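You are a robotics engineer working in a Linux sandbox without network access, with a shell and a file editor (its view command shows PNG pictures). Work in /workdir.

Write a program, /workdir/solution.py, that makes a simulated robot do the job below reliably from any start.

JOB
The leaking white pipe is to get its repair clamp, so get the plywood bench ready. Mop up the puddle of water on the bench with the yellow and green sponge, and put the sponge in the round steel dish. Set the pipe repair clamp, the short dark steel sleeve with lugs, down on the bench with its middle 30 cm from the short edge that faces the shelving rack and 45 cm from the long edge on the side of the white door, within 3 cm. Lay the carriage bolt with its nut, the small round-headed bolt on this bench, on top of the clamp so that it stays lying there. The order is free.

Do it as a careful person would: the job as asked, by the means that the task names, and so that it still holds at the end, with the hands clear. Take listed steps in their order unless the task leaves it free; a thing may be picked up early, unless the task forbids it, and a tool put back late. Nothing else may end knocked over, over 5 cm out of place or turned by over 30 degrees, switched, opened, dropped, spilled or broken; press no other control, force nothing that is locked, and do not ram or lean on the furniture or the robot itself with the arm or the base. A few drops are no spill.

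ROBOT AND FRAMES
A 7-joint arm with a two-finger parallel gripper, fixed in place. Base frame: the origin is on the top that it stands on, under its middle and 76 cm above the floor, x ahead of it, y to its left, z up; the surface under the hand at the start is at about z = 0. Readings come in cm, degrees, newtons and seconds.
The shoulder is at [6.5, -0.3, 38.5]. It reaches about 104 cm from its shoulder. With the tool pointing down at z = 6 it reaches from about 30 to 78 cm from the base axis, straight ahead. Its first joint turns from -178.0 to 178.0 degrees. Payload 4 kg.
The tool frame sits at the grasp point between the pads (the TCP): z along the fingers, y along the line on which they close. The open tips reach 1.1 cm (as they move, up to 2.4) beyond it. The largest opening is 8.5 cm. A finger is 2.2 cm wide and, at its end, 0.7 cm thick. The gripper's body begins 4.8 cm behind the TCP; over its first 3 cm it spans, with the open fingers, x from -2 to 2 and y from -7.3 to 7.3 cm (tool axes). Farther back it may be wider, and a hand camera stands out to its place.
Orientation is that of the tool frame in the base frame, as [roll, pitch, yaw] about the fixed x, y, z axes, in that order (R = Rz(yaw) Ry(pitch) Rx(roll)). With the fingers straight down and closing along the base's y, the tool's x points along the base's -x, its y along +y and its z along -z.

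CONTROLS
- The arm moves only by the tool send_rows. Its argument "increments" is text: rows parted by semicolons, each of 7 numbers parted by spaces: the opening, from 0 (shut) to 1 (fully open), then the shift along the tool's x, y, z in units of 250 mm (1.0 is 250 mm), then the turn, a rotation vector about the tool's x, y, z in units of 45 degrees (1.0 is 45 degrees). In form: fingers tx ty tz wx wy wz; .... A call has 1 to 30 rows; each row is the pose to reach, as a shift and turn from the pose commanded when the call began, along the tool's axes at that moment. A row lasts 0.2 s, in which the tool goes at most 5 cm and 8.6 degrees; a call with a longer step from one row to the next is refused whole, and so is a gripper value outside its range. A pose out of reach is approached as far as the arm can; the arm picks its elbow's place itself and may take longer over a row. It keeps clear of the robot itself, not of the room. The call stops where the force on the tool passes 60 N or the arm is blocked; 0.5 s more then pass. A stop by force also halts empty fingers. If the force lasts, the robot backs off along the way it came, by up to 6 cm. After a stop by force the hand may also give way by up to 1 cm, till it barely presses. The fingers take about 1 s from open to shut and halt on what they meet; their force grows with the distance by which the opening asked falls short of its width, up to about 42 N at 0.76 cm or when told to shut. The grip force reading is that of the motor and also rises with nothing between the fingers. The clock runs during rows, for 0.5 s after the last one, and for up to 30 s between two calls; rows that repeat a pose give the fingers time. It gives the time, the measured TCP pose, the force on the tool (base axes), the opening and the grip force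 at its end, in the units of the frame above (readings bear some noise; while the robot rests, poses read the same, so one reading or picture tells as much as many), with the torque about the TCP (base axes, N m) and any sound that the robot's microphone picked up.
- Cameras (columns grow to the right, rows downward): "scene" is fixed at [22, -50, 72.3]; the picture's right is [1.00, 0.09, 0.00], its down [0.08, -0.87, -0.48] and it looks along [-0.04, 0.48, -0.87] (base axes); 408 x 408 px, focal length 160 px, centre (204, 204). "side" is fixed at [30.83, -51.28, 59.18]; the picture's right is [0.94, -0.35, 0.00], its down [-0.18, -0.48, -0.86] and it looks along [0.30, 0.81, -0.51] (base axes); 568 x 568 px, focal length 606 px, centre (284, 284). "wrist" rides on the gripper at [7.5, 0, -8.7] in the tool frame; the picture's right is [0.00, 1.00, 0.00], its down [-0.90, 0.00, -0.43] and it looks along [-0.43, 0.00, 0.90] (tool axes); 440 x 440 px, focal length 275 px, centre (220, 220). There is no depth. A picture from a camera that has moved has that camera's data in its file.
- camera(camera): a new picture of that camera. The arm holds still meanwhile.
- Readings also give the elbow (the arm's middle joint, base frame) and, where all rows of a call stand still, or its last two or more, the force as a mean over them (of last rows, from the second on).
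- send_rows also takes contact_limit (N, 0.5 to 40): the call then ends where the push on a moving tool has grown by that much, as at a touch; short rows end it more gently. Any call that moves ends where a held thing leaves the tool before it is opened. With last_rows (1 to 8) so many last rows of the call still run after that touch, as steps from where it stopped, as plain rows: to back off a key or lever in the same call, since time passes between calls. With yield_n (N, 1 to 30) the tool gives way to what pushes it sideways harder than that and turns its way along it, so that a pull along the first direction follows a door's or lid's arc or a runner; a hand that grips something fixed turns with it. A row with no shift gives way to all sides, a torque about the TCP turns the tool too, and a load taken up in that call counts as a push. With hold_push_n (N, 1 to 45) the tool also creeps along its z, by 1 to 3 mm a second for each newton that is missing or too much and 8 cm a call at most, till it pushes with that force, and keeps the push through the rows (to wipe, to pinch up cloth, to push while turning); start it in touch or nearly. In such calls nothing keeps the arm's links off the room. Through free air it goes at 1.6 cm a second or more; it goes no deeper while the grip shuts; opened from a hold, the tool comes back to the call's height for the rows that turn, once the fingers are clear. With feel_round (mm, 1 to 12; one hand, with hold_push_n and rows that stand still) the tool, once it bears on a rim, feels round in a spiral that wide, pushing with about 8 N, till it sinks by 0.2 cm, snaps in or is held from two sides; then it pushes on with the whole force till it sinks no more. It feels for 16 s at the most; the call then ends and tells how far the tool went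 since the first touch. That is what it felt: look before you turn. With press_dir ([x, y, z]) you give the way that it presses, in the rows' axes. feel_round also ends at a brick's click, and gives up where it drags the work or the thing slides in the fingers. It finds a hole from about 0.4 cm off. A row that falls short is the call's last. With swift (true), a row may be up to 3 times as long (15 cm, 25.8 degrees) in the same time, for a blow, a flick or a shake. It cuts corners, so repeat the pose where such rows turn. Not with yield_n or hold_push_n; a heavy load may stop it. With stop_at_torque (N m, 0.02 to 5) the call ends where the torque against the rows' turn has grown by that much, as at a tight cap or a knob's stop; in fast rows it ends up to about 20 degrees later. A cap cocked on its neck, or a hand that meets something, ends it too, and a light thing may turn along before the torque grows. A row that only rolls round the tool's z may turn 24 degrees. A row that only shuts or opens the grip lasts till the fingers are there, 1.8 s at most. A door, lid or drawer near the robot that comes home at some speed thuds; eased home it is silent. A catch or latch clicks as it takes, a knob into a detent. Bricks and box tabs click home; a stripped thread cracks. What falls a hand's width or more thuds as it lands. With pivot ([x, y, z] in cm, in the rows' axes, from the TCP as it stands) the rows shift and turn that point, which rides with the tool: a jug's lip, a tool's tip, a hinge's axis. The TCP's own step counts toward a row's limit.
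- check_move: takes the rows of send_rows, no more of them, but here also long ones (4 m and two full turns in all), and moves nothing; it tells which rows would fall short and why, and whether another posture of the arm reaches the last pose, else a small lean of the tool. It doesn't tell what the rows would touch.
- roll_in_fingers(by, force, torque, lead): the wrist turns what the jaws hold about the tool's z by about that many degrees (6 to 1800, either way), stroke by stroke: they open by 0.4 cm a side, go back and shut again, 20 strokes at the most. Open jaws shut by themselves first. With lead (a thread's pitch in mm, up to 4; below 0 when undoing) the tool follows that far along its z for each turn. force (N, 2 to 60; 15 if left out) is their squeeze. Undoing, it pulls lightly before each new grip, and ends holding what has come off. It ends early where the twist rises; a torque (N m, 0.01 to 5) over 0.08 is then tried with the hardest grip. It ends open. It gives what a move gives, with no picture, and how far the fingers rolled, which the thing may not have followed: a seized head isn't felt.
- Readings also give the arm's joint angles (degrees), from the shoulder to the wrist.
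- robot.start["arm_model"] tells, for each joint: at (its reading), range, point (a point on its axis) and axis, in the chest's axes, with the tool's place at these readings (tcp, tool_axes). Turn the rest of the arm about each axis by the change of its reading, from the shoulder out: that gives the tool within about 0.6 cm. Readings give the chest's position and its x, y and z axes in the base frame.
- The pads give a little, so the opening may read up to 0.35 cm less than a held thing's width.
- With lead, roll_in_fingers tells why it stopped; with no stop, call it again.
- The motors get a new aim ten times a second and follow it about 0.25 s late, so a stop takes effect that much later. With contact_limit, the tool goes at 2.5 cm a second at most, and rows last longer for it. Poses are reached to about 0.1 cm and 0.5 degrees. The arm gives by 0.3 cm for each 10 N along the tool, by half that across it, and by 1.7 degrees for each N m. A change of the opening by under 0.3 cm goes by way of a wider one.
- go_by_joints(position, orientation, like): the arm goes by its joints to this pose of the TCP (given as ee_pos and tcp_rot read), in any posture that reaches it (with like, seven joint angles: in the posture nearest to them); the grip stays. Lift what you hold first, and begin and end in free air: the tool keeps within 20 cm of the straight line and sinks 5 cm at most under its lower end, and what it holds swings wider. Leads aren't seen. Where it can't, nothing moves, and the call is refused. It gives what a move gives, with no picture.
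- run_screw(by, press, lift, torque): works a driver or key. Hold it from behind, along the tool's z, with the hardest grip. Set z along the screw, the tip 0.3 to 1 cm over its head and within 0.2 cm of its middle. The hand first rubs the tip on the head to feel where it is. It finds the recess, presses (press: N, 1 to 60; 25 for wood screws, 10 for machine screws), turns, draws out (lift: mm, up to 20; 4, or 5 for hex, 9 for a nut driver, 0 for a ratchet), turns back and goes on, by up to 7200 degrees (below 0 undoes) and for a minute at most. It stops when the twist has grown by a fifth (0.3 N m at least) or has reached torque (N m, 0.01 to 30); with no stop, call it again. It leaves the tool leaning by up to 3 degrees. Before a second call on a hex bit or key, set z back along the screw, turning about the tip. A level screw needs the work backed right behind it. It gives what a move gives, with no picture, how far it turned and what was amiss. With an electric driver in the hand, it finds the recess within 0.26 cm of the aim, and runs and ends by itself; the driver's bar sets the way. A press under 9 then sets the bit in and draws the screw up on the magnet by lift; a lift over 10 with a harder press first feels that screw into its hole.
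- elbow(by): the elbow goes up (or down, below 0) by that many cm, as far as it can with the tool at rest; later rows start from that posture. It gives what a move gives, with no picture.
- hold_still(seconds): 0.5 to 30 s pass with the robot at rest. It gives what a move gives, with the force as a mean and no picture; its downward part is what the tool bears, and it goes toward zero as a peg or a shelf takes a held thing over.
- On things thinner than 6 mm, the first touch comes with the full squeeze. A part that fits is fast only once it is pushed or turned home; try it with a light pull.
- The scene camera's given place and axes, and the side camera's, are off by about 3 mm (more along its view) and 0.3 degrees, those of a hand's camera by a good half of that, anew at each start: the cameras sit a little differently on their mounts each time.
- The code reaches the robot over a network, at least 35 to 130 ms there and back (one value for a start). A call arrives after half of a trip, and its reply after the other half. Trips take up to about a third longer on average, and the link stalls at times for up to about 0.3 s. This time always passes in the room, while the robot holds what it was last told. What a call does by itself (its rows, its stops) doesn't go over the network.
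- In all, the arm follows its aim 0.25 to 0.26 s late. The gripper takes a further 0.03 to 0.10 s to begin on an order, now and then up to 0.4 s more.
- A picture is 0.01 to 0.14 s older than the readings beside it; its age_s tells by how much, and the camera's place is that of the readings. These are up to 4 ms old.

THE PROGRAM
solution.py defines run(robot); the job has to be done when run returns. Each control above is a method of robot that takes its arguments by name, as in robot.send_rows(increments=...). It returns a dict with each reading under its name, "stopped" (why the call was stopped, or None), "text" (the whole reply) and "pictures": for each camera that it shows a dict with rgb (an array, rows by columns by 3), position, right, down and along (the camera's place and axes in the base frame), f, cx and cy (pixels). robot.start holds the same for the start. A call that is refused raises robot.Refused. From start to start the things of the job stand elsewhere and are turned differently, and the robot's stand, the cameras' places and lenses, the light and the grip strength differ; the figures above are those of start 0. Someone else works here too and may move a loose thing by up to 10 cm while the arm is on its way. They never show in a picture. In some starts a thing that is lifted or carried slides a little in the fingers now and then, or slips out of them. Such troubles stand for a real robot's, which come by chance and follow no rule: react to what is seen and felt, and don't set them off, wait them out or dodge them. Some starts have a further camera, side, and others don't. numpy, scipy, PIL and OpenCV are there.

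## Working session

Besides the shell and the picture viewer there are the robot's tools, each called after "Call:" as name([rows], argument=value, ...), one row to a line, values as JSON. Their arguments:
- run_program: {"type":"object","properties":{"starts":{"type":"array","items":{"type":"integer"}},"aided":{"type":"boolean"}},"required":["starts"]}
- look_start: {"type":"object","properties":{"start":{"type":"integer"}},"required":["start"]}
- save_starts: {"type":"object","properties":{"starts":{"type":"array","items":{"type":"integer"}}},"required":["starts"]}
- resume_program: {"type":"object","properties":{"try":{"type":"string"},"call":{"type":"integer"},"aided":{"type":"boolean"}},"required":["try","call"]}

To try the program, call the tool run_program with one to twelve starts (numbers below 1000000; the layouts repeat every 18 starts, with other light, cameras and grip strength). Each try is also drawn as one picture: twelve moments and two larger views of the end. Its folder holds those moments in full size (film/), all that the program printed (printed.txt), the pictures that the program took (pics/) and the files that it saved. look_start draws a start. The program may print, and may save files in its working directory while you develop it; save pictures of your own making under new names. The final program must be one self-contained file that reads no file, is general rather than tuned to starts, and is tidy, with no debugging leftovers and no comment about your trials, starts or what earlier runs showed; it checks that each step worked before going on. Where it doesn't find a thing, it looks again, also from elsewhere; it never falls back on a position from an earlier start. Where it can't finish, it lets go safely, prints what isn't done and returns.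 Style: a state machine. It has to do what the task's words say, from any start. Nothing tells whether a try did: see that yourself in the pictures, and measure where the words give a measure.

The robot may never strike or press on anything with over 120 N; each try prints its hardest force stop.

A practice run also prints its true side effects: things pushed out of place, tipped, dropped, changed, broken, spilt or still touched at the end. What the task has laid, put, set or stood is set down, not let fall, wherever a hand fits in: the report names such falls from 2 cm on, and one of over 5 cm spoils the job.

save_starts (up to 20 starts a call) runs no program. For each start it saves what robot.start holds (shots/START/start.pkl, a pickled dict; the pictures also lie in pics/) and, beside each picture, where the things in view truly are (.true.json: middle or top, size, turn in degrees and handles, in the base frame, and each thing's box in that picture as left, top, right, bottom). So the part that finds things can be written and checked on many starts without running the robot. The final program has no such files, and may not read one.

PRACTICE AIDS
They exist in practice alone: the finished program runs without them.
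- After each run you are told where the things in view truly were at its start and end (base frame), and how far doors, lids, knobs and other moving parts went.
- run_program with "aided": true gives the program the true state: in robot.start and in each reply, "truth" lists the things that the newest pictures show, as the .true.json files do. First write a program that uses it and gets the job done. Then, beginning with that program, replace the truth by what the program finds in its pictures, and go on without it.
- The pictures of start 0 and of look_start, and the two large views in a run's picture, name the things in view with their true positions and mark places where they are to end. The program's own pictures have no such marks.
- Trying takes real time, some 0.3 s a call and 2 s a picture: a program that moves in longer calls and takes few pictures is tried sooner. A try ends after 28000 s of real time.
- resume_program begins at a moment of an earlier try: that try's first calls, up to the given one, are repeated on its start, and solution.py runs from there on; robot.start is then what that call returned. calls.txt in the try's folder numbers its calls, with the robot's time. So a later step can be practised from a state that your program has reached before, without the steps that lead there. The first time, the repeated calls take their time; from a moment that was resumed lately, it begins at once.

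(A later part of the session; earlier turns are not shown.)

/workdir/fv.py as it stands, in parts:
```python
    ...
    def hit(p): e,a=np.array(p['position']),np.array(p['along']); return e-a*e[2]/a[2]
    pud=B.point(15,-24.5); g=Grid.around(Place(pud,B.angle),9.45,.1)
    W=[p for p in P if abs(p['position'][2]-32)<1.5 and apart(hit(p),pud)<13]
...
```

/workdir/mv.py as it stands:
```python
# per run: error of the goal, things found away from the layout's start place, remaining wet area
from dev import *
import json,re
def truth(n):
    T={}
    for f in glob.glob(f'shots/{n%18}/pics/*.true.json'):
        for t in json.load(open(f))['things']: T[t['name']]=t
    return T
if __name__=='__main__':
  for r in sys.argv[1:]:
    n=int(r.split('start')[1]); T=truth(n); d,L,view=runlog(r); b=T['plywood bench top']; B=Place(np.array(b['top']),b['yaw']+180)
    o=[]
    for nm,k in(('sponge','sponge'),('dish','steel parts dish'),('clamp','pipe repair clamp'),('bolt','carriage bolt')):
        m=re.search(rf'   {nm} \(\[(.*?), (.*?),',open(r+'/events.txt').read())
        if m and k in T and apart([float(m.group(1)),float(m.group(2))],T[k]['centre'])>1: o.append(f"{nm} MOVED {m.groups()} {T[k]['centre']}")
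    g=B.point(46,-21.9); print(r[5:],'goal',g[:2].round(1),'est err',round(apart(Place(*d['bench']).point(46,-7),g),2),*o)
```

View /workdir/v/t.png

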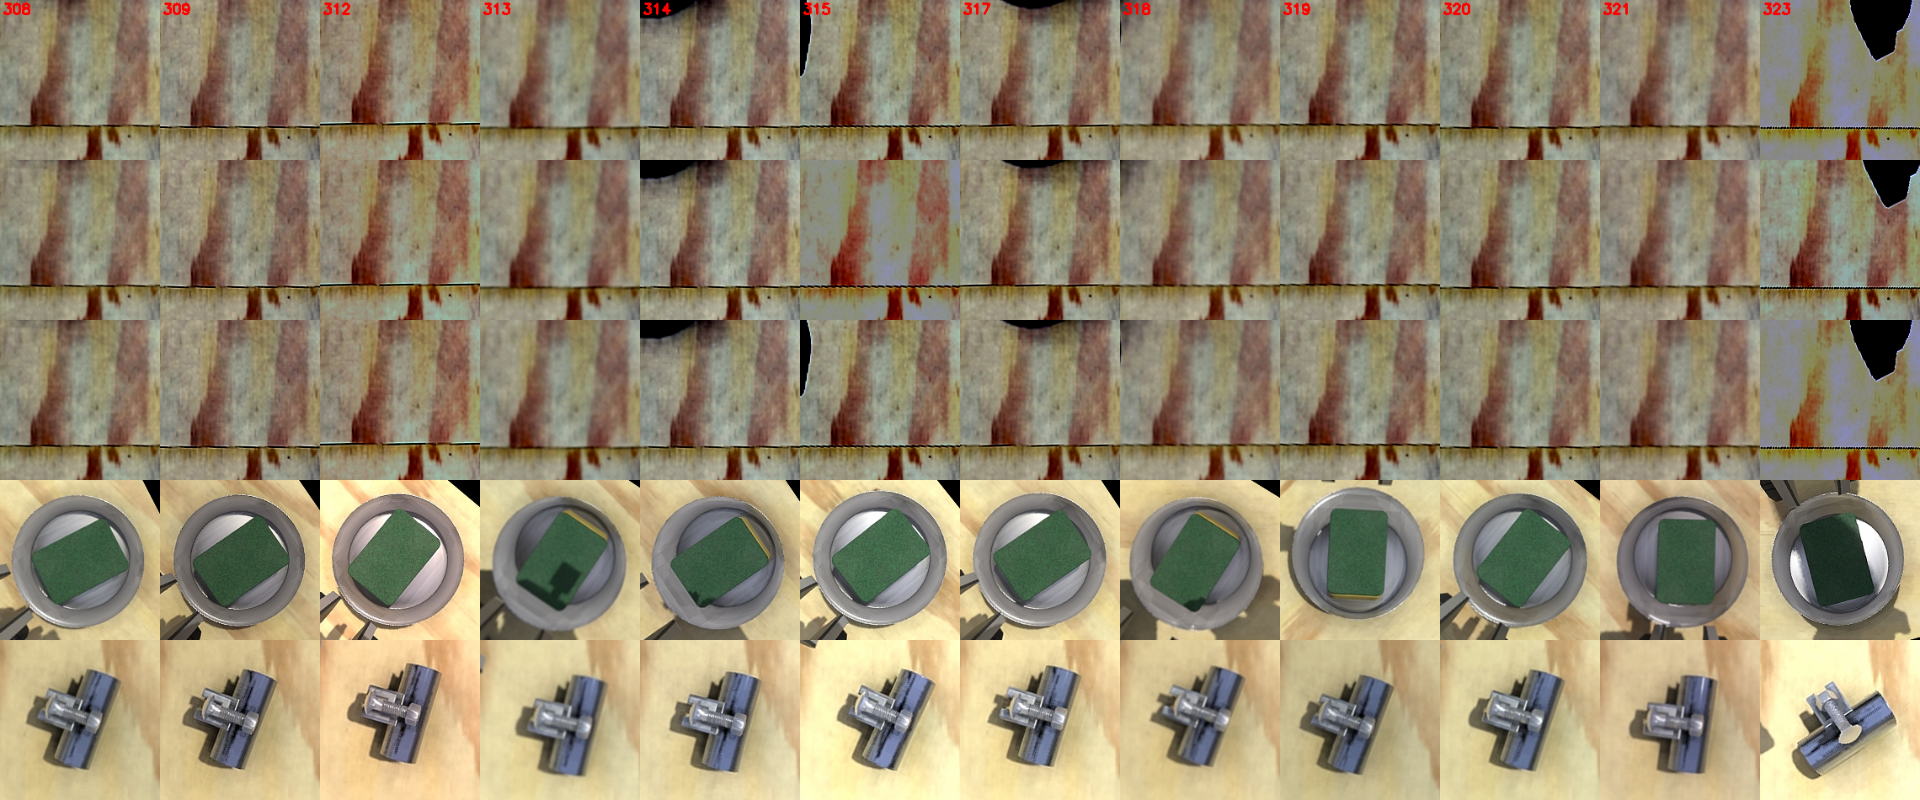

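```bash
cd /workdir && sed -i 's/pud=B.point(15,-24.5)/pud=B.point(15,-39.4)/' fv.py && python fv.py runs/025* | cut -c1-90
```

```text
025_start308 layout 2 goal [77.  31.9] calls 98 puddle looks 4 | The bench is ready.
025_start309 layout 3 goal [77.  31.9] calls 85 puddle looks 4 | The bench is ready.
025_start312 layout 6 goal [73.5 35.4] calls 84 puddle looks 4 | The bench is ready.
025_start313 layout 7 goal [66.4 35.4] calls 84 puddle looks 4 | The bench is ready.
025_start314 layout 8 goal [62.8 31.8] calls 98 puddle looks 4 | The bench is ready.
025_start315 layout 9 goal [69.9 24.8] calls 99 puddle looks 4 | The bench is ready.
025_start317 layout 11 goal [73.5 35.4] calls 98 puddle looks 4 | The bench is ready.
025_start318 layout 12 goal [31.9 67. ] calls 97 puddle looks 4 | The bench is ready.
025_start319 layout 13 goal [ 35.4 -66.4] calls 98 puddle looks 4 | The bench is ready.
025_start320 layout 14 goal [69.9 31.9] calls 98 puddle looks 4 | The bench is ready.
025_start321 layout 15 goal [48.7 31.8] calls 83 puddle looks 4 | The bench is ready.
025_start323 layout 17 goal [31.9 17. ] calls 87 puddle looks 4 | The bench is ready.
```

View /workdir/v/t.png

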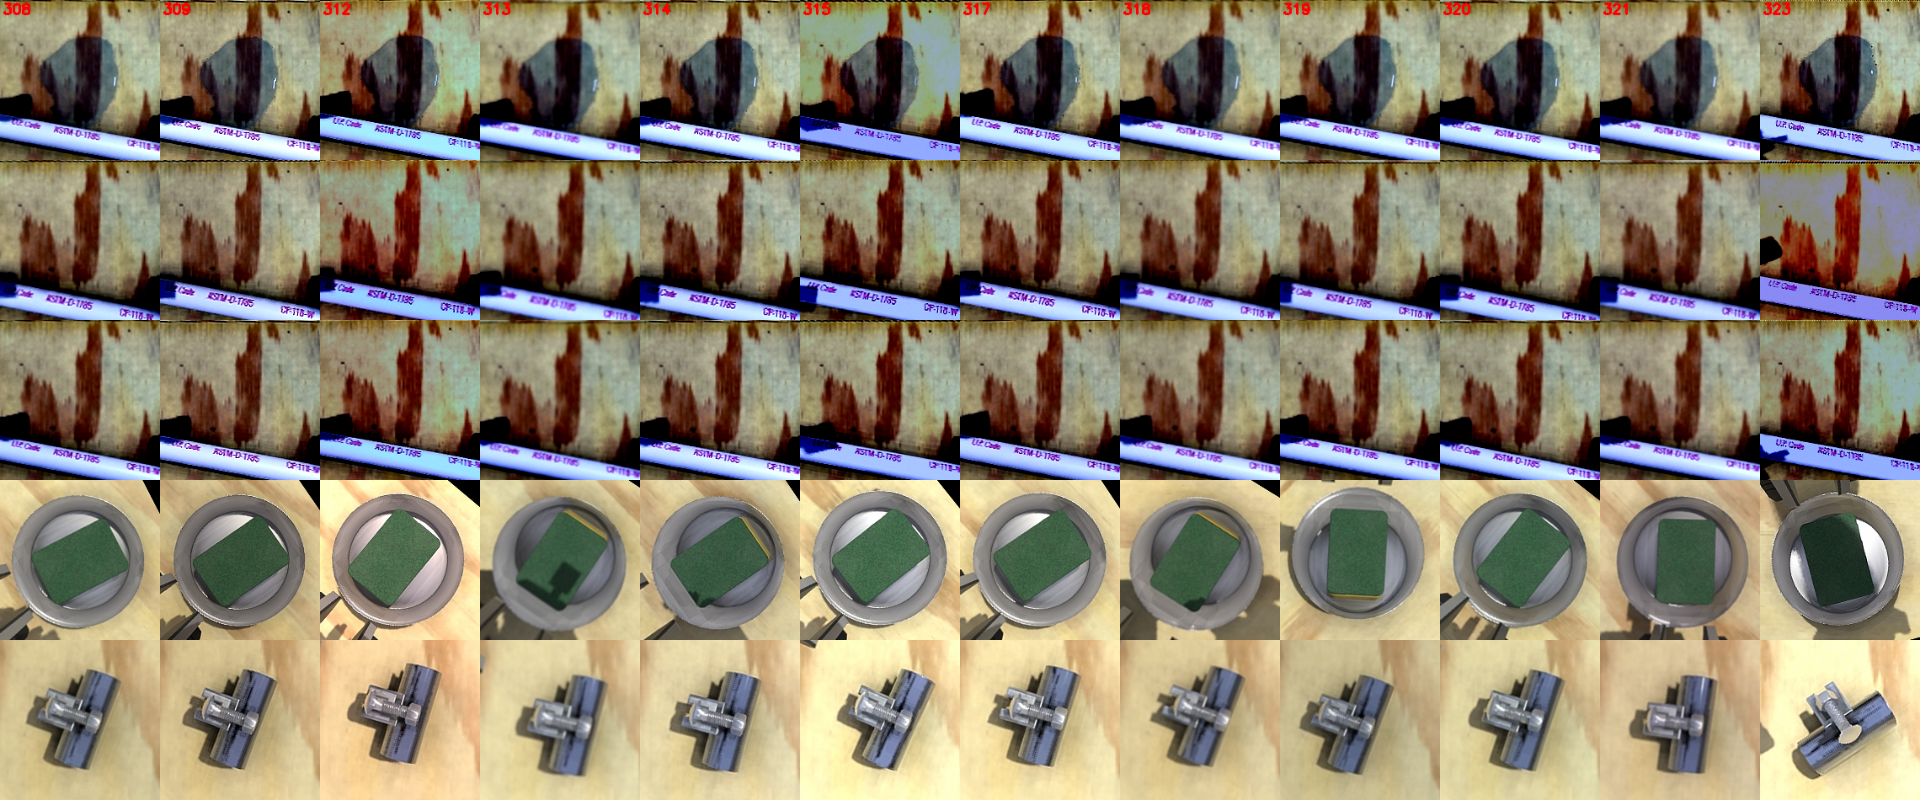

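View /workdir/runs/025_start319/film.png

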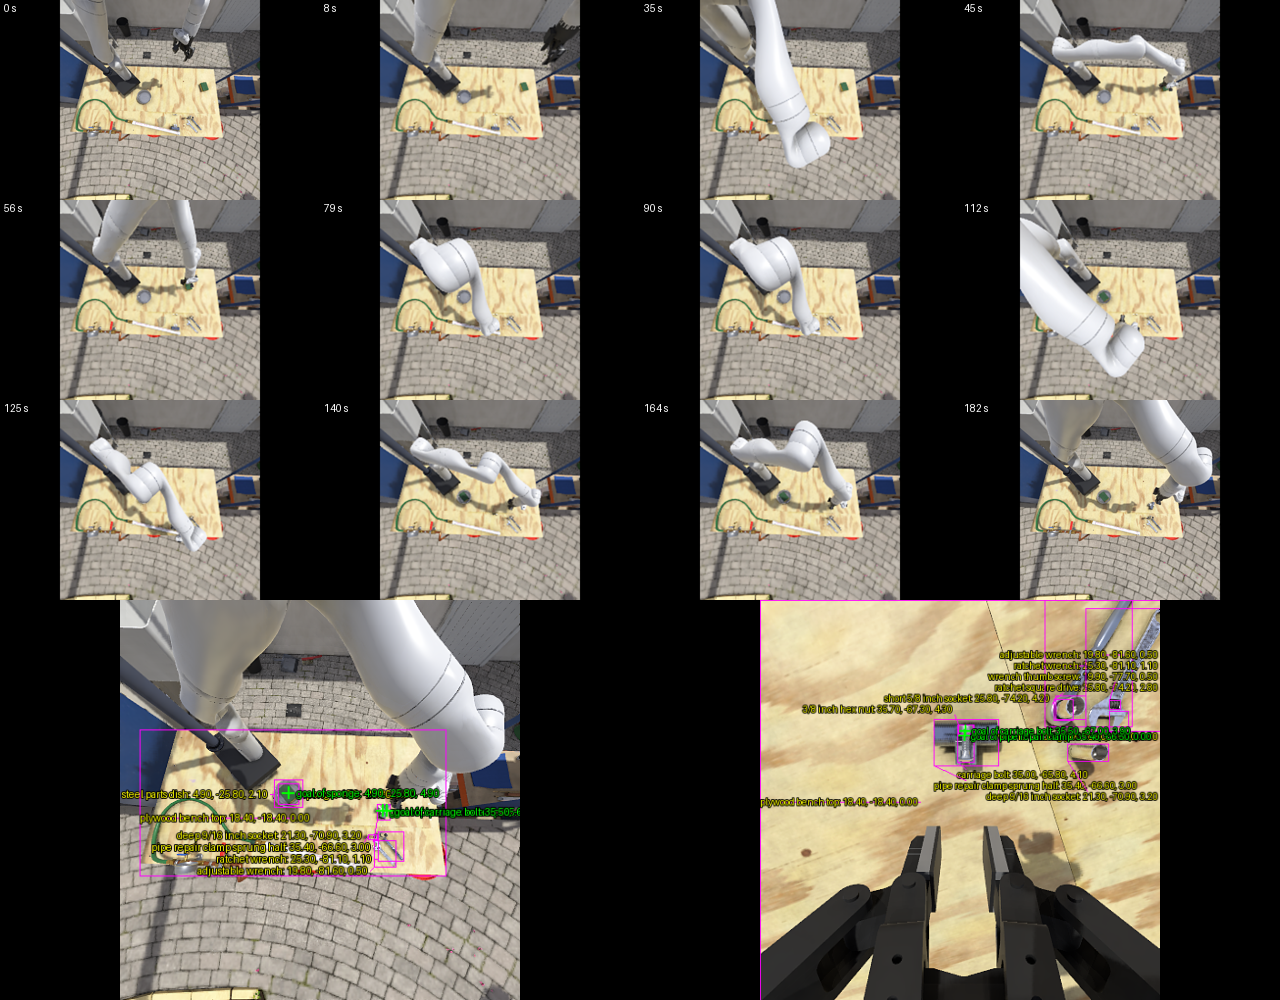

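```bash
cd /workdir; md5sum solution.py runs/025_start319/solution.py; python -c "
import random
random.seed(5); print([(lambda n:n-n%18+l)(random.randrange(1000,999000)) for l in (0,1,4,5,10,16,0,1,4,5,10,16)])"
```

```text
d1190fd7f2c08c21d51984379889f62e  solution.py
d1190fd7f2c08c21d51984379889f62e  runs/025_start319/solution.py
[654156, 268849, 778810, 376943, 834814, 724984, 989226, 883387, 776830, 684707, 968122, 556792]
```

Call:
run_program(starts=[654156,268849,778810,376943,834814,724984,989226,883387,776830,684707,968122,556792])

```text
start 654156: the program ran to its end; ended at 154 s after 84 calls; force stops 0; side effects: none; picture: runs/026_start654156/film.png
truly, at the start (base frame, cm): sponge middle [53.5, 34.7, 1.6]; steel parts dish middle [45.0, 15.7, 2.1], turned 118.0 degrees; pipe repair clamp middle [77.0, 0.3, 0.5], turned -141.0 degrees; plywood bench top top [25.5, 11.3, 0.0], turned -135.0 degrees; carriage bolt middle [68.3, 9.0, 0.9], turned -135.0 degrees; 3/8 inch hex nut middle [69.5, 10.1, 0.7], turned -135.0 degrees
truly, at the end (base frame, cm): sponge middle [45.3, 15.7, 3.0]; steel parts dish middle [45.0, 15.7, 2.1], turned 118.0 degrees; pipe repair clamp middle [73.7, 28.4, 0.5], turned -67.0 degrees; plywood bench top top [25.5, 11.3, 0.0], turned -135.0 degrees; carriage bolt middle [73.6, 28.5, 4.1], turned 28.0 degrees; 3/8 inch hex nut middle [75.1, 29.1, 4.3], turned 28.0 degrees; pipe repair clamp sprung half middle [74.2, 28.7, 3.0], turned to 16.2 degrees (shut 0.0, open 60.0); short 5/8 inch socket middle [81.2, 18.8, 4.2], turned -135.0 degrees; ratchet square drive middle [81.2, 18.8, 2.8], turned to -0.0 degrees (shut 0.0, open 360.0); deep 9/16 inch socket middle [77.9, 14.2, 3.2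], turned -123.0 degrees; ratchet wrench middle [88.2, 18.2, 1.1], turned -5.0 degrees; wrench sliding jaw middle [83.1, 11.5, 0.6], slid to 2.05 (shut 0.0, open 2.2); wrench thumb screw middle [84.8, 12.9, 0.5], turned to 2170.6 degrees (shut 0.0, open 2276.0); adjustable wrench middle [88.7, 12.7, 0.5], turned 177.0 degrees
truly, parts that move: ratchet square drive turns from 0 (shut) to 360 (open) degrees: -0 at the start, -0 to -0 on the way, -0 at the end; wrench sliding jaw slides from 0 (shut) to 22 (open) mm: 20.5 at the start, 20.5 to 20.5 on the way, 20.5 at the end; wrench thumb screw turns from 0 (shut) to 2276 (open) degrees: 2170.6 at the start, 2170.6 to 2170.6 on the way, 2170.6 at the end; pipe repair clamp sprung half turns from 0 (shut) to 60 (open) degrees: 16.4 at the start, 15.5 to 16.5 on the way, 16.2 at the end; hose connector release collar slides from 0 (shut) to 4 (open) mm: -0 at the start, -0 to -0 on the way, -0 at the end; ratchet reversing lever turns from -25 (shut) to 25 (open) degrees: -25 at the start, -25 to -25 on the way, -25 at the end
The bench is ready.

start 268849: the program ran to its end; ended at 173 s after 84 calls; force stops 0; side effects: none; picture: runs/026_start268849/film.png
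truly, at the start (base frame, cm): sponge middle [52.1, 52.5, 1.6]; steel parts dish middle [40.2, 28.1, 2.1], turned 103.0 degrees; pipe repair clamp middle [69.9, 7.4, 0.5], turned -141.0 degrees; plywood bench top top [18.4, 18.4, 0.0], turned -135.0 degrees; carriage bolt middle [61.3, 16.0, 0.9], turned -135.0 degrees; 3/8 inch hex nut middle [62.4, 17.2, 0.7], turned -135.0 degrees; deep 9/16 inch socket middle [70.9, 21.3, 3.2], turned -123.0 degrees
truly, at the end (base frame, cm): sponge middle [40.4, 28.1, 3.0]; steel parts dish middle [40.2, 28.1, 2.1], turned 103.0 degrees; pipe repair clamp middle [66.6, 35.9, 0.5], turned -61.0 degrees; plywood bench top top [18.4, 18.4, 0.0], turned -135.0 degrees; carriage bolt middle [66.0, 35.6, 4.1], turned 30.0 degrees; 3/8 inch hex nut middle [67.4, 36.5, 4.3], turned 30.0 degrees; pipe repair clamp sprung half middle [67.1, 36.1, 3.0], turned to 16.2 degrees (shut 0.0, open 60.0); short 5/8 inch socket middle [74.2, 25.9, 4.2], turned -135.0 degrees; ratchet square drive middle [74.2, 25.9, 2.8], turned to -0.0 degrees (shut 0.0, open 360.0); deep 9/16 inch socket middle [70.9, 21.3, 3.2], turned -123.0 degrees; ratchet wrench middle [81.1, 25.3, 1.1], turned -5.0 degrees; wrench sliding jaw middle [76.0, 18.5, 0.6], slid to 2.05 (shut 0.0, open 2.2); wrench thumb screw middle [77.7, 19.9, 0.5], turned to 2170.6 degrees (shut 0.0, open 2276.0); adjustable wrench middle [81.6, 19.8, 0.5], turned 177.0 degrees
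truly, parts that move: ratchet square drive turns from 0 (shut) to 360 (open) degrees: -0 at the start, -0 to -0 on the way, -0 at the end; wrench thumb screw turns from 0 (shut) to 2276 (open) degrees: 2170.6 at the start, 2170.6 to 2170.6 on the way, 2170.6 at the end; wrench sliding jaw slides from 0 (shut) to 22 (open) mm: 20.5 at the start, 20.5 to 20.5 on the way, 20.5 at the end; pipe repair clamp sprung half turns from 0 (shut) to 60 (open) degrees: 16.4 at the start, 16 to 16.5 on the way, 16.2 at the end; hose connector release collar slides from 0 (shut) to 4 (open) mm: -0 at the start, -0 to -0 on the way, -0 at the end; ratchet reversing lever turns from -25 (shut) to 25 (open) degrees: -25 at the start, -25 to -25 on the way, -25 at the end
The bench is ready.

start 778810: the program ran to its end; ended at 177 s after 99 calls; force stops 0; side effects: none; picture: runs/026_start778810/film.png
truly, at the start (base frame, cm): sponge middle [68.8, 49.6, 1.6]; steel parts dish middle [52.2, 21.8, 2.1], turned 12.0 degrees; pipe repair clamp middle [80.5, 3.8, 0.5], turned -141.0 degrees; plywood bench top top [29.0, 14.8, 0.0], turned -135.0 degrees; carriage bolt middle [71.9, 12.5, 0.9], turned -135.0 degrees; red supply valve lever middle [40.6, -34.9, 13.1], turned to 0.0 degrees (shut 0.0, open 90.0); hose connector release collar middle [45.6, -26.0, 1.7], slid to -0.0 (shut 0.0, open 0.4); hose quick connector middle [44.5, -26.8, 1.7], turned -56.0 degrees; capped plastic pipe middle [66.4, -11.7, 1.7], turned -55.0 degrees
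truly, at the end (base frame, cm): sponge middle [52.3, 21.9, 3.0]; steel parts dish middle [52.2, 21.8, 2.1], turned 12.0 degrees; pipe repair clamp middle [76.7, 32.2, 0.5], turned -65.0 degrees; plywood bench top top [29.0, 14.8, 0.0], turned -135.0 degrees; carriage bolt middle [76.2, 32.1, 4.1], turned 28.0 degrees; 3/8 inch hex nut middle [77.7, 32.9, 4.3], turned 28.0 degrees; pipe repair clamp sprung half middle [77.1, 32.4, 3.0], turned to 16.1 degrees (shut 0.0, open 60.0); short 5/8 inch socket middle [84.8, 22.3, 4.2], turned -135.0 degrees; ratchet square drive middle [84.8, 22.3, 2.8], turned to -0.0 degrees (shut 0.0, open 360.0); deep 9/16 inch socket middle [81.5, 17.7, 3.2], turned -123.0 degrees; ratchet wrench middle [91.7, 21.7, 1.1], turned -5.0 degrees; wrench sliding jaw middle [86.6, 15.0, 0.6], slid to 2.05 (shut 0.0, open 2.2); wrench thumb screw middle [88.3, 16.4, 0.5], turned to 2170.6 degrees (shut 0.0, open 2276.0); adjustable wrench middle [92.2, 16.3, 0.5], turned 177.0 degrees
truly, parts that move: red supply valve lever turns from 0 (shut) to 90 (open) degrees: 0 at the start, 0 to 0 on the way, 0 at the end; hose connector release collar slides from 0 (shut) to 4 (open) mm: -0 at the start, -0 to -0 on the way, -0 at the end; ratchet square drive turns from 0 (shut) to 360 (open) degrees: -0 at the start, -0 to -0 on the way, -0 at the end; pipe repair clamp sprung half turns from 0 (shut) to 60 (open) degrees: 16.4 at the start, 16.1 to 16.5 on the way, 16.1 at the end; wrench sliding jaw slides from 0 (shut) to 22 (open) mm: 20.5 at the start, 20.5 to 20.5 on the way, 20.5 at the end; wrench thumb screw turns from 0 (shut) to 2276 (open) degrees: 2170.6 at the start, 2170.6 to 2170.6 on the way, 2170.6 at the end; ratchet reversing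 lever turns from -25 (shut) to 25 (open) degrees: -25 at the start, -25 to -25 on the way, -25 at the end
The bench is ready.

start 376943: the program ran to its end; ended at 155 s after 83 calls; force stops 0; side effects: none; picture: runs/026_start376943/film.png
truly, at the start (base frame, cm): sponge middle [55.6, 37.8, 1.6]; steel parts dish middle [35.5, 25.9, 2.1], turned 28.0 degrees; pipe repair clamp middle [80.5, 3.8, 0.5], turned -141.0 degrees; plywood bench top top [29.0, 14.8, 0.0], turned -135.0 degrees; carriage bolt middle [71.9, 12.5, 0.9], turned -135.0 degrees; red supply valve lever middle [40.6, -34.9, 13.1], turned to 0.0 degrees (shut 0.0, open 90.0); hose connector release collar middle [45.6, -26.0, 1.7], slid to -0.0 (shut 0.0, open 0.4); hose quick connector middle [44.5, -26.8, 1.7], turned -56.0 degrees; capped plastic pipe middle [66.4, -11.7, 1.7], turned -55.0 degrees
truly, at the end (base frame, cm): sponge middle [35.7, 26.2, 3.0]; steel parts dish middle [35.5, 25.9, 2.1], turned 28.0 degrees; pipe repair clamp middle [76.7, 32.3, 0.5], turned -66.0 degrees; plywood bench top top [29.0, 14.8, 0.0], turned -135.0 degrees; carriage bolt middle [76.3, 32.1, 4.1], turned 24.0 degrees; 3/8 inch hex nut middle [77.8, 32.8, 4.3], turned 24.0 degrees; pipe repair clamp sprung half middle [77.2, 32.5, 3.0], turned to 16.1 degrees (shut 0.0, open 60.0); short 5/8 inch socket middle [84.8, 22.3, 4.2], turned -135.0 degrees; ratchet square drive middle [84.8, 22.3, 2.8], turned to -0.0 degrees (shut 0.0, open 360.0); deep 9/16 inch socket middle [81.5, 17.7, 3.2], turned -123.0 degrees; ratchet wrench middle [91.7, 21.7, 1.1], turned -5.0 degrees; wrench sliding jaw middle [86.6, 15.0, 0.6], slid to 2.05 (shut 0.0, open 2.2); wrench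 thumb screw middle [88.3, 16.4, 0.5], turned to 2170.6 degrees (shut 0.0, open 2276.0); adjustable wrench middle [92.2, 16.3, 0.5], turned 177.0 degrees
truly, parts that move: red supply valve lever turns from 0 (shut) to 90 (open) degrees: 0 at the start, 0 to 0 on the way, 0 at the end; hose connector release collar slides from 0 (shut) to 4 (open) mm: -0 at the start, -0 to -0 on the way, -0 at the end; ratchet square drive turns from 0 (shut) to 360 (open) degrees: -0 at the start, -0 to -0 on the way, -0 at the end; wrench sliding jaw slides from 0 (shut) to 22 (open) mm: 20.5 at the start, 20.5 to 20.5 on the way, 20.5 at the end; wrench thumb screw turns from 0 (shut) to 2276 (open) degrees: 2170.6 at the start, 2170.6 to 2170.6 on the way, 2170.6 at the end; pipe repair clamp sprung half turns from 0 (shut) to 60 (open) degrees: 16.4 at the start, 15.6 to 17.4 on the way, 16.1 at the end; ratchet reversing lever turns from -25 (shut) to 25 (open) degrees: -25 at the start, -25 to -25 on the way, -25 at the end
The bench is ready.

start 834814: the program ran to its end; ended at 177 s after 99 calls; force stops 0; side effects: none; picture: runs/026_start834814/film.png
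truly, at the start (base frame, cm): sponge middle [72.2, 43.6, 1.6]; steel parts dish middle [38.4, 15.4, 2.1], turned -130.0 degrees; pipe repair clamp middle [77.0, 7.4, 0.5], turned -141.0 degrees; plywood bench top top [25.5, 18.4, 0.0], turned -135.0 degrees; carriage bolt middle [68.3, 16.0, 0.9], turned -135.0 degrees; capped plastic pipe middle [62.9, -8.2, 1.7], turned -55.0 degrees; pipe repair clamp sprung half middle [77.3, 7.0, 3.0], turned to 16.4 degrees (shut 0.0, open 60.0); 3/8 inch hex nut middle [69.5, 17.2, 0.7], turned -135.0 degrees; hose connector release collar middle [42.1, -22.5, 1.7], slid to -0.0 (shut 0.0, open 0.4); hose quick connector middle [41.0, -23.3, 1.7], turned -56.0 degrees; deep 9/16 inch socket middle [77.9, 21.3, 3.2], turned -123.0 degrees; wrench sliding jaw middle [83.1, 18.5, 0.6], slid to 2.05 (shut 0.0, open 2.2); short 5/8 inch socket middle [81.2, 25.9, 4.2], turned -135.0 degrees; orange bucket middle [61.0, -6.4, -20.7], turned -173.0 degrees
truly, at the end (base frame, cm): sponge middle [38.5, 15.3, 3.0]; steel parts dish middle [38.4, 15.4, 2.1], turned -130.0 degrees; pipe repair clamp middle [73.4, 35.7, 0.5], turned -62.0 degrees; plywood bench top top [25.5, 18.4, 0.0], turned -135.0 degrees; carriage bolt middle [73.0, 35.5, 4.1], turned 29.0 degrees; 3/8 inch hex nut middle [74.4, 36.4, 4.3], turned 29.0 degrees; pipe repair clamp sprung half middle [73.8, 36.0, 3.0], turned to 16.0 degrees (shut 0.0, open 60.0); short 5/8 inch socket middle [81.2, 25.9, 4.2], turned -135.0 degrees; ratchet square drive middle [81.2, 25.9, 2.8], turned to -0.0 degrees (shut 0.0, open 360.0); deep 9/16 inch socket middle [77.9, 21.3, 3.2], turned -123.0 degrees; ratchet wrench middle [88.2, 25.3, 1.1], turned -5.0 degrees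; wrench sliding jaw middle [83.1, 18.5, 0.6], slid to 2.05 (shut 0.0, open 2.2); wrench thumb screw middle [84.8, 19.9, 0.5], turned to 2170.6 degrees (shut 0.0, open 2276.0); adjustable wrench middle [88.7, 19.8, 0.5], turned 177.0 degrees
truly, parts that move: pipe repair clamp sprung half turns from 0 (shut) to 60 (open) degrees: 16.4 at the start, 15.2 to 17.4 on the way, 16 at the end; hose connector release collar slides from 0 (shut) to 4 (open) mm: -0 at the start, -0 to -0 on the way, -0 at the end; wrench sliding jaw slides from 0 (shut) to 22 (open) mm: 20.5 at the start, 20.5 to 20.5 on the way, 20.5 at the end; ratchet square drive turns from 0 (shut) to 360 (open) degrees: -0 at the start, -0 to -0 on the way, -0 at the end; wrench thumb screw turns from 0 (shut) to 2276 (open) degrees: 2170.6 at the start, 2170.6 to 2170.6 on the way, 2170.6 at the end; ratchet reversing lever turns from -25 (shut) to 25 (open) degrees: -25 at the start, -25 to -25 on the way, -25 at the end
The bench is ready.

start 724984: the program ran to its end; ended at 189 s after 100 calls; force stops 0; side effects: none; picture: runs/026_start724984/film.png
truly, at the start (base frame, cm): sponge middle [65.6, 61.2, 1.6]; steel parts dish middle [29.9, 8.3, 2.1], turned 33.0 degrees; pipe repair clamp middle [73.5, 3.9, 0.5], turned -141.0 degrees; plywood bench top top [21.9, 14.9, 0.0], turned -135.0 degrees; carriage bolt middle [64.8, 12.5, 0.9], turned -135.0 degrees; capped plastic pipe middle [59.3, -11.7, 1.7], turned -55.0 degrees; pipe repair clamp sprung half middle [73.8, 3.4, 3.0], turned to 16.4 degrees (shut 0.0, open 60.0); 3/8 inch hex nut middle [66.0, 13.7, 0.7], turned -135.0 degrees; deep 9/16 inch socket middle [74.4, 17.7, 3.2], turned -123.0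 degrees; hose connector release collar middle [38.6, -26.0, 1.7], slid to -0.0 (shut 0.0, open 0.4); hose quick connector middle [37.4, -26.8, 1.7], turned -56.0 degrees; wrench sliding jaw middle [79.6, 15.0, 0.6], slid to 2.05 (shut 0.0, open 2.2); short 5/8 inch socket middle [77.7, 22.3, 4.2], turned -135.0 degrees; ratchet square drive middle [77.7, 22.3, 2.8], turned to -0.0 degrees (shut 0.0, open 360.0); wrench thumb screw middle [81.2, 16.4, 0.5], turned to 2170.6 degrees (shut 0.0, open 2276.0); orange bucket middle [57.5, -10.0, -20.7], turned -173.0 degrees
truly, at the end (base frame, cm): sponge middle [30.2, 8.4, 3.0]; steel parts dish middle [29.9, 8.3, 2.1], turned 33.0 degrees; pipe repair clamp middle [70.1, 32.3, 0.5], turned -63.0 degrees; plywood bench top top [21.9, 14.9, 0.0], turned -135.0 degrees; carriage bolt middle [70.0, 32.1, 4.1], turned 27.0 degrees; 3/8 inch hex nut middle [71.4, 32.8, 4.3], turned 27.0 degrees; pipe repair clamp sprung half middle [70.6, 32.5, 3.0], turned to 16.2 degrees (shut 0.0, open 60.0); short 5/8 inch socket middle [77.7, 22.3, 4.2], turned -135.0 degrees; ratchet square drive middle [77.7, 22.3, 2.8], turned to -0.0 degrees (shut 0.0, open 360.0); deep 9/16 inch socket middle [74.4, 17.7, 3.2], turned -123.0 degrees; ratchet wrench middle [84.7, 21.7, 1.1], turned -5.0 degrees; wrench sliding jaw middle [79.6, 15.0, 0.6], slid to 2.05 (shut 0.0, open 2.2); wrench thumb screw middle [81.2, 16.4, 0.5], turned to 2170.6 degrees (shut 0.0, open 2276.0); adjustable wrench middle [85.1, 16.3, 0.5], turned 177.0 degrees
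truly, parts that move: pipe repair clamp sprung half turns from 0 (shut) to 60 (open) degrees: 16.4 at the start, 15.9 to 16.5 on the way, 16.2 at the end; hose connector release collar slides from 0 (shut) to 4 (open) mm: -0 at the start, -0 to -0 on the way, -0 at the end; wrench sliding jaw slides from 0 (shut) to 22 (open) mm: 20.5 at the start, 20.5 to 20.5 on the way, 20.5 at the end; ratchet square drive turns from 0 (shut) to 360 (open) degrees: -0 at the start, -0 to -0 on the way, -0 at the end; wrench thumb screw turns from 0 (shut) to 2276 (open) degrees: 2170.6 at the start, 2170.6 to 2170.6 on the way, 2170.6 at the end; ratchet reversing lever turns from -25 (shut) to 25 (open) degrees: -25 at the start, -25 to -25 on the way, -25 at the end
The bench is ready.

start 989226: the program ran to its end; ended at 181 s after 93 calls; force stops 0; side effects: none; picture: runs/026_start989226/film.png
truly, at the start (base frame, cm): sponge middle [53.5, 34.7, 1.6]; steel parts dish middle [45.0, 15.7, 2.1], turned 118.0 degrees; pipe repair clamp middle [77.0, 0.3, 0.5], turned -141.0 degrees; plywood bench top top [25.5, 11.3, 0.0], turned -135.0 degrees; carriage bolt middle [68.3, 9.0, 0.9], turned -135.0 degrees; capped plastic pipe middle [62.9, -15.2, 1.7], turned -55.0 degrees; 3/8 inch hex nut middle [69.5, 10.1, 0.7], turned -135.0 degrees; pipe repair clamp sprung half middle [77.3, -0.1, 3.0], turned to 16.4 degrees (shut 0.0, open 60.0); deep 9/16 inch socket middle [77.9, 14.2, 3.2], turned -123.0 degrees; hose connector release collar middle [42.1, -29.6, 1.7], slid to -0.0 (shut 0.0, open 0.4); short 5/8 inch socket middle [81.2, 18.8, 4.2], turned -135.0 degrees; wrench sliding jaw middle [83.1, 11.5, 0.6], slid to 2.05 (shut 0.0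, open 2.2); ratchet square drive middle [81.2, 18.8, 2.8], turned to -0.0 degrees (shut 0.0, open 360.0); wrench thumb screw middle [84.8, 12.9, 0.5], turned to 2170.6 degrees (shut 0.0, open 2276.0); red supply valve lever middle [37.0, -38.4, 13.1], turned to 0.0 degrees (shut 0.0, open 90.0); orange bucket middle [61.0, -13.5, -20.7], turned -173.0 degrees
truly, at the end (base frame, cm): sponge middle [45.1, 15.9, 3.0]; steel parts dish middle [45.0, 15.7, 2.1], turned 118.0 degrees; pipe repair clamp middle [73.2, 28.7, 0.5], turned -67.0 degrees; plywood bench top top [25.5, 11.3, 0.0], turned -135.0 degrees; carriage bolt middle [72.8, 28.5, 4.1], turned 22.0 degrees; 3/8 inch hex nut middle [74.4, 29.1, 4.3], turned 22.0 degrees; pipe repair clamp sprung half middle [73.7, 28.9, 3.0], turned to 16.1 degrees (shut 0.0, open 60.0); short 5/8 inch socket middle [81.2, 18.8, 4.2], turned -135.0 degrees; ratchet square drive middle [81.2, 18.8, 2.8], turned to -0.0 degrees (shut 0.0, open 360.0); deep 9/16 inch socket middle [77.9, 14.2, 3.2], turned -123.0 degrees; ratchet wrench middle [88.2, 18.2, 1.1], turned -5.0 degrees; wrench sliding jaw middle [83.1, 11.5, 0.6], slid to 2.05 (shut 0.0, open 2.2); wrench thumb screw middle [84.8, 12.9, 0.5], turned to 2170.6 degrees (shut 0.0, open 2276.0); adjustable wrench middle [88.7, 12.7, 0.5], turned 177.0 degrees
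truly, parts that move: pipe repair clamp sprung half turns from 0 (shut) to 60 (open) degrees: 16.4 at the start, 15.5 to 16.6 on the way, 16.1 at the end; hose connector release collar slides from 0 (shut) to 4 (open) mm: -0 at the start, -0 to -0 on the way, -0 at the end; wrench sliding jaw slides from 0 (shut) to 22 (open) mm: 20.5 at the start, 20.5 to 20.5 on the way, 20.5 at the end; ratchet square drive turns from 0 (shut) to 360 (open) degrees: -0 at the start, -0 to -0 on the way, -0 at the end; wrench thumb screw turns from 0 (shut) to 2276 (open) degrees: 2170.6 at the start, 2170.6 to 2170.6 on the way, 2170.6 at the end; red supply valve lever turns from 0 (shut) to 90 (open) degrees: 0 at the start, 0 to 0 on the way, 0 at the end; ratchet reversing lever turns from -25 (shut) to 25 (open) degrees: -25 at the start, -25 to -25 on the way, -25 at the end
The bench is ready.

start 883387: the program ran to its end; ended at 160 s after 85 calls; force stops 0; side effects: none; picture: runs/026_start883387/film.png
truly, at the start (base frame, cm): sponge middle [52.1, 52.5, 1.6]; steel parts dish middle [40.2, 28.1, 2.1], turned 103.0 degrees; pipe repair clamp middle [69.9, 7.4, 0.5], turned -141.0 degrees; plywood bench top top [18.4, 18.4, 0.0], turned -135.0 degrees; carriage bolt middle [61.3, 16.0, 0.9], turned -135.0 degrees; capped plastic pipe middle [55.8, -8.2, 1.7], turned -55.0 degrees; pipe repair clamp sprung half middle [70.3, 7.0, 3.0], turned to 16.4 degrees (shut 0.0, open 60.0); 3/8 inch hex nut middle [62.4, 17.2, 0.7], turned -135.0 degrees; deep 9/16 inch socket middle [70.9, 21.3, 3.2], turned -123.0 degrees; hose connector release collar middle [35.0, -22.5, 1.7], slid to -0.0 (shut 0.0, open 0.4); wrench sliding jaw middle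 [76.0, 18.5, 0.6], slid to 2.05 (shut 0.0, open 2.2); hose quick connector middle [33.9, -23.3, 1.7], turned -56.0 degrees; red supply valve lever middle [30.0, -31.4, 13.1], turned to 0.0 degrees (shut 0.0, open 90.0); wrench thumb screw middle [77.7, 19.9, 0.5], turned to 2170.6 degrees (shut 0.0, open 2276.0); short 5/8 inch socket middle [74.2, 25.9, 4.2], turned -135.0 degrees; adjustable wrench middle [81.6, 19.8, 0.5], turned 177.0 degrees
truly, at the end (base frame, cm): sponge middle [40.2, 28.1, 3.0]; steel parts dish middle [40.2, 28.1, 2.1], turned 103.0 degrees; pipe repair clamp middle [66.3, 35.7, 0.5], turned -59.0 degrees; plywood bench top top [18.4, 18.4, 0.0], turned -135.0 degrees; carriage bolt middle [66.0, 35.6, 4.1], turned 31.0 degrees; 3/8 inch hex nut middle [67.4, 36.4, 4.3], turned 31.0 degrees; pipe repair clamp sprung half middle [66.8, 36.0, 3.0], turned to 16.0 degrees (shut 0.0, open 60.0); short 5/8 inch socket middle [74.2, 25.9, 4.2], turned -135.0 degrees; ratchet square drive middle [74.2, 25.9, 2.8], turned to -0.0 degrees (shut 0.0, open 360.0); deep 9/16 inch socket middle [70.9, 21.3, 3.2], turned -123.0 degrees; ratchet wrench middle [81.1, 25.3, 1.1], turned -5.0 degrees; wrench sliding jaw middle [76.0, 18.5, 0.6], slid to 2.05 (shut 0.0, open 2.2); wrench thumb screw middle [77.7, 19.9, 0.5], turned to 2170.6 degrees (shut 0.0, open 2276.0); adjustable wrench middle [81.6, 19.8, 0.5], turned 177.0 degrees
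truly, parts that move: pipe repair clamp sprung half turns from 0 (shut) to 60 (open) degrees: 16.4 at the start, 16 to 16.5 on the way, 16 at the end; hose connector release collar slides from 0 (shut) to 4 (open) mm: -0 at the start, -0 to -0 on the way, -0 at the end; wrench sliding jaw slides from 0 (shut) to 22 (open) mm: 20.5 at the start, 20.5 to 20.5 on the way, 20.5 at the end; red supply valve lever turns from 0 (shut) to 90 (open) degrees: 0 at the start, 0 to 0 on the way, 0 at the end; wrench thumb screw turns from 0 (shut) to 2276 (open) degrees: 2170.6 at the start, 2170.6 to 2170.6 on the way, 2170.6 at the end; ratchet square drive turns from 0 (shut) to 360 (open) degrees: -0 at the start, -0 to -0 on the way, -0 at the end; ratchet reversing lever turns from -25 (shut) to 25 (open) degrees: -25 at the start, -25 to -25 on the way, -25 at the end
The bench is ready.

start 776830: the program ran to its end; ended at 183 s after 99 calls; force stops 0; side effects: none; picture: runs/026_start776830/film.png
truly, at the start (base frame, cm): sponge middle [68.8, 49.6, 1.6]; steel parts dish middle [52.2, 21.8, 2.1], turned 12.0 degrees; pipe repair clamp middle [80.5, 3.9, 0.5], turned -141.0 degrees; plywood bench top top [29.0, 14.9, 0.0], turned -135.0 degrees; carriage bolt middle [71.9, 12.5, 0.9], turned -135.0 degrees; 3/8 inch hex nut middle [73.0, 13.7, 0.7], turned -135.0 degrees
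truly, at the end (base frame, cm): sponge middle [52.2, 22.1, 3.0]; steel parts dish middle [52.2, 21.8, 2.1], turned 12.0 degrees; pipe repair clamp middle [76.6, 32.5, 0.5], turned -65.0 degrees; plywood bench top top [29.0, 14.9, 0.0], turned -135.0 degrees; carriage bolt middle [76.7, 32.6, 4.1], turned 27.0 degrees; 3/8 inch hex nut middle [78.1, 33.3, 4.3], turned 27.0 degrees; pipe repair clamp sprung half middle [77.1, 32.8, 3.0], turned to 16.1 degrees (shut 0.0, open 60.0); short 5/8 inch socket middle [84.8, 22.3, 4.2], turned -135.0 degrees; ratchet square drive middle [84.8, 22.3, 2.8], turned to -0.0 degrees (shut 0.0, open 360.0); deep 9/16 inch socket middle [81.5, 17.7, 3.2], turned -123.0 degrees; ratchet wrench middle [91.7, 21.7, 1.1], turned -5.0 degrees; wrench sliding jaw middle [86.6, 15.0, 0.6], slid to 2.05 (shut 0.0, open 2.2); wrench thumb screw middle [88.3, 16.4, 0.5], turned to 2170.6 degrees (shut 0.0, open 2276.0); adjustable wrench middle [92.2, 16.3, 0.5], turned 177.0 degrees
truly, parts that move: ratchet square drive turns from 0 (shut) to 360 (open) degrees: -0 at the start, -0 to -0 on the way, -0 at the end; wrench sliding jaw slides from 0 (shut) to 22 (open) mm: 20.5 at the start, 20.5 to 20.5 on the way, 20.5 at the end; wrench thumb screw turns from 0 (shut) to 2276 (open) degrees: 2170.6 at the start, 2170.6 to 2170.6 on the way, 2170.6 at the end; pipe repair clamp sprung half turns from 0 (shut) to 60 (open) degrees: 16.4 at the start, 16.1 to 16.5 on the way, 16.1 at the end; hose connector release collar slides from 0 (shut) to 4 (open) mm: -0 at the start, -0 to -0 on the way, -0 at the end; ratchet reversing lever turns from -25 (shut) to 25 (open) degrees: -25 at the start, -25 to -25 on the way, -25 at the end
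The bench is ready.

start 684707: the program ran to its end; ended at 165 s after 85 calls; force stops 0; side effects: none; picture: runs/026_start684707/film.png
truly, at the start (base frame, cm): sponge middle [55.6, 37.8, 1.6]; steel parts dish middle [35.5, 25.9, 2.1], turned 28.0 degrees; pipe repair clamp middle [80.5, 3.9, 0.5], turned -141.0 degrees; plywood bench top top [29.0, 14.9, 0.0], turned -135.0 degrees; carriage bolt middle [71.9, 12.5, 0.9], turned -135.0 degrees; 3/8 inch hex nut middle [73.0, 13.7, 0.7], turned -135.0 degrees; capped plastic pipe middle [66.4, -11.7, 1.7], turned -55.0 degrees; deep 9/16 inch socket middle [81.5, 17.7, 3.2], turned -123.0 degrees; pipe repair clamp sprung half middle [80.9, 3.4, 3.0], turned to 16.4 degrees (shut 0.0, open 60.0); short 5/8 inch socket middle [84.8, 22.3, 4.2], turned -135.0 degrees
truly, at the end (base frame, cm): sponge middle [35.2, 26.0, 3.0]; steel parts dish middle [35.5, 25.9, 2.1], turned 28.0 degrees; pipe repair clamp middle [76.5, 32.2, 0.5], turned -65.0 degrees; plywood bench top top [29.0, 14.9, 0.0], turned -135.0 degrees; carriage bolt middle [76.3, 32.0, 4.1], turned 24.0 degrees; 3/8 inch hex nut middle [77.8, 32.7, 4.3], turned 24.0 degrees; pipe repair clamp sprung half middle [77.0, 32.4, 3.0], turned to 16.2 degrees (shut 0.0, open 60.0); short 5/8 inch socket middle [84.8, 22.3, 4.2], turned -135.0 degrees; ratchet square drive middle [84.8, 22.3, 2.8], turned to -0.0 degrees (shut 0.0, open 360.0); deep 9/16 inch socket middle [81.5, 17.7, 3.2], turned -123.0 degrees; ratchet wrench middle [91.7, 21.7, 1.1], turned -5.0 degrees; wrench sliding jaw middle [86.6, 15.0, 0.6], slid to 2.05 (shut 0.0, open 2.2); wrench thumb screw middle [88.3, 16.4, 0.5], turned to 2170.6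 degrees (shut 0.0, open 2276.0); adjustable wrench middle [92.2, 16.3, 0.5], turned 177.0 degrees
truly, parts that move: pipe repair clamp sprung half turns from 0 (shut) to 60 (open) degrees: 16.4 at the start, 16.2 to 16.5 on the way, 16.2 at the end; ratchet square drive turns from 0 (shut) to 360 (open) degrees: -0 at the start, -0 to -0 on the way, -0 at the end; wrench sliding jaw slides from 0 (shut) to 22 (open) mm: 20.5 at the start, 20.5 to 20.5 on the way, 20.5 at the end; wrench thumb screw turns from 0 (shut) to 2276 (open) degrees: 2170.6 at the start, 2170.6 to 2170.6 on the way, 2170.6 at the end; hose connector release collar slides from 0 (shut) to 4 (open) mm: -0 at the start, -0 to -0 on the way, -0 at the end; ratchet reversing lever turns from -25 (shut) to 25 (open) degrees: -25 at the start, -25 to -25 on the way, -25 at the end
The bench is ready.

start 968122: the program ran to its end; ended at 170 s after 98 calls; force stops 0; side effects: none; picture: runs/026_start968122/film.png
truly, at the start (base frame, cm): sponge middle [72.2, 43.6, 1.6]; steel parts dish middle [38.4, 15.3, 2.1], turned -130.0 degrees; pipe repair clamp middle [77.0, 7.4, 0.5], turned -141.0 degrees; plywood bench top top [25.5, 18.4, 0.0], turned -135.0 degrees; carriage bolt middle [68.3, 16.0, 0.9], turned -135.0 degrees; 3/8 inch hex nut middle [69.5, 17.2, 0.7], turned -135.0 degrees; deep 9/16 inch socket middle [77.9, 21.3, 3.2], turned -123.0 degrees; short 5/8 inch socket middle [81.2, 25.8, 4.2], turned -135.0 degrees; ratchet square drive middle [81.2, 25.8, 2.8], turned to -0.0 degrees (shut 0.0, open 360.0)
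truly, at the end (base frame, cm): sponge middle [38.6, 15.3, 3.0]; steel parts dish middle [38.4, 15.3, 2.1], turned -130.0 degrees; pipe repair clamp middle [73.4, 35.6, 0.5], turned -62.0 degrees; plywood bench top top [25.5, 18.4, 0.0], turned -135.0 degrees; carriage bolt middle [73.5, 35.6, 4.1], turned 27.0 degrees; 3/8 inch hex nut middle [74.9, 36.4, 4.3], turned 27.0 degrees; pipe repair clamp sprung half middle [73.9, 35.8, 3.0], turned to 16.1 degrees (shut 0.0, open 60.0); short 5/8 inch socket middle [81.2, 25.8, 4.2], turned -135.0 degrees; ratchet square drive middle [81.2, 25.8, 2.8], turned to -0.0 degrees (shut 0.0, open 360.0); deep 9/16 inch socket middle [77.9, 21.3, 3.2], turned -123.0 degrees; ratchet wrench middle [88.2, 25.3, 1.1], turned -5.0 degrees; wrench sliding jaw middle [83.1, 18.5, 0.6], slid to 2.05 (shut 0.0, open 2.2); wrench thumb screw middle [84.8, 19.9, 0.5], turned to 2170.6 degrees (shut 0.0, open 2276.0); adjustable wrench middle [88.7, 19.8, 0.5], turned 177.0 degrees
truly, parts that move: ratchet square drive turns from 0 (shut) to 360 (open) degrees: -0 at the start, -0 to -0 on the way, -0 at the end; wrench sliding jaw slides from 0 (shut) to 22 (open) mm: 20.5 at the start, 20.5 to 20.5 on the way, 20.5 at the end; wrench thumb screw turns from 0 (shut) to 2276 (open) degrees: 2170.6 at the start, 2170.6 to 2170.6 on the way, 2170.6 at the end; pipe repair clamp sprung half turns from 0 (shut) to 60 (open) degrees: 16.4 at the start, 16.1 to 16.6 on the way, 16.1 at the end; hose connector release collar slides from 0 (shut) to 4 (open) mm: -0 at the start, -0 to -0 on the way, -0 at the end; ratchet reversing lever turns from -25 (shut) to 25 (open) degrees: -25 at the start, -25 to -25 on the way, -25 at the end
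The bench is ready.

start 556792: the program ran to its end; ended at 185 s after 99 calls; force stops 0; side effects: none; picture: runs/026_start556792/film.png
truly, at the start (base frame, cm): sponge middle [65.6, 61.2, 1.6]; steel parts dish middle [29.9, 8.3, 2.1], turned 33.0 degrees; pipe repair clamp middle [73.5, 3.8, 0.5], turned -141.0 degrees; plywood bench top top [21.9, 14.8, 0.0], turned -135.0 degrees; carriage bolt middle [64.8, 12.5, 0.9], turned -135.0 degrees; capped plastic pipe middle [59.3, -11.7, 1.7], turned -55.0 degrees; hose connector release collar middle [38.6, -26.0, 1.7], slid to -0.0 (shut 0.0, open 0.4); hose quick connector middle [37.4, -26.8, 1.7], turned -56.0 degrees; pipe repair clamp sprung half middle [73.8, 3.4, 3.0], turned to 16.4 degrees (shut 0.0, open 60.0); 3/8 inch hex nut middle [66.0, 13.7, 0.7], turned -135.0 degrees
truly, at the end (base frame, cm): sponge middle [30.0, 8.3, 3.0]; steel parts dish middle [29.9, 8.3, 2.1], turned 33.0 degrees; pipe repair clamp middle [69.5, 32.1, 0.5], turned -63.0 degrees; plywood bench top top [21.9, 14.8, 0.0], turned -135.0 degrees; carriage bolt middle [69.5, 32.1, 4.1], turned 28.0 degrees; 3/8 inch hex nut middle [70.9, 32.8, 4.3], turned 28.0 degrees; pipe repair clamp sprung half middle [70.0, 32.3, 3.0], turned to 16.1 degrees (shut 0.0, open 60.0); short 5/8 inch socket middle [77.7, 22.3, 4.2], turned -135.0 degrees; ratchet square drive middle [77.7, 22.3, 2.8], turned to -0.0 degrees (shut 0.0, open 360.0); deep 9/16 inch socket middle [74.4, 17.7, 3.2], turned -123.0 degrees; ratchet wrench middle [84.7, 21.7, 1.1], turned -5.0 degrees; wrench sliding jaw middle [79.6, 15.0, 0.6], slid to 2.05 (shut 0.0, open 2.2); wrench thumb screw middle [81.3, 16.4, 0.5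], turned to 2170.6 degrees (shut 0.0, open 2276.0); adjustable wrench middle [85.1, 16.3, 0.5], turned 177.0 degrees
truly, parts that move: hose connector release collar slides from 0 (shut) to 4 (open) mm: -0 at the start, -0 to -0 on the way, -0 at the end; pipe repair clamp sprung half turns from 0 (shut) to 60 (open) degrees: 16.4 at the start, 16.1 to 16.4 on the way, 16.1 at the end; ratchet square drive turns from 0 (shut) to 360 (open) degrees: -0 at the start, -0 to -0 on the way, -0 at the end; wrench sliding jaw slides from 0 (shut) to 22 (open) mm: 20.5 at the start, 20.5 to 20.5 on the way, 20.5 at the end; wrench thumb screw turns from 0 (shut) to 2276 (open) degrees: 2170.6 at the start, 2170.6 to 2170.6 on the way, 2170.6 at the end; ratchet reversing lever turns from -25 (shut) to 25 (open) degrees: -25 at the start, -25 to -25 on the way, -25 at the end
The bench is ready.
```

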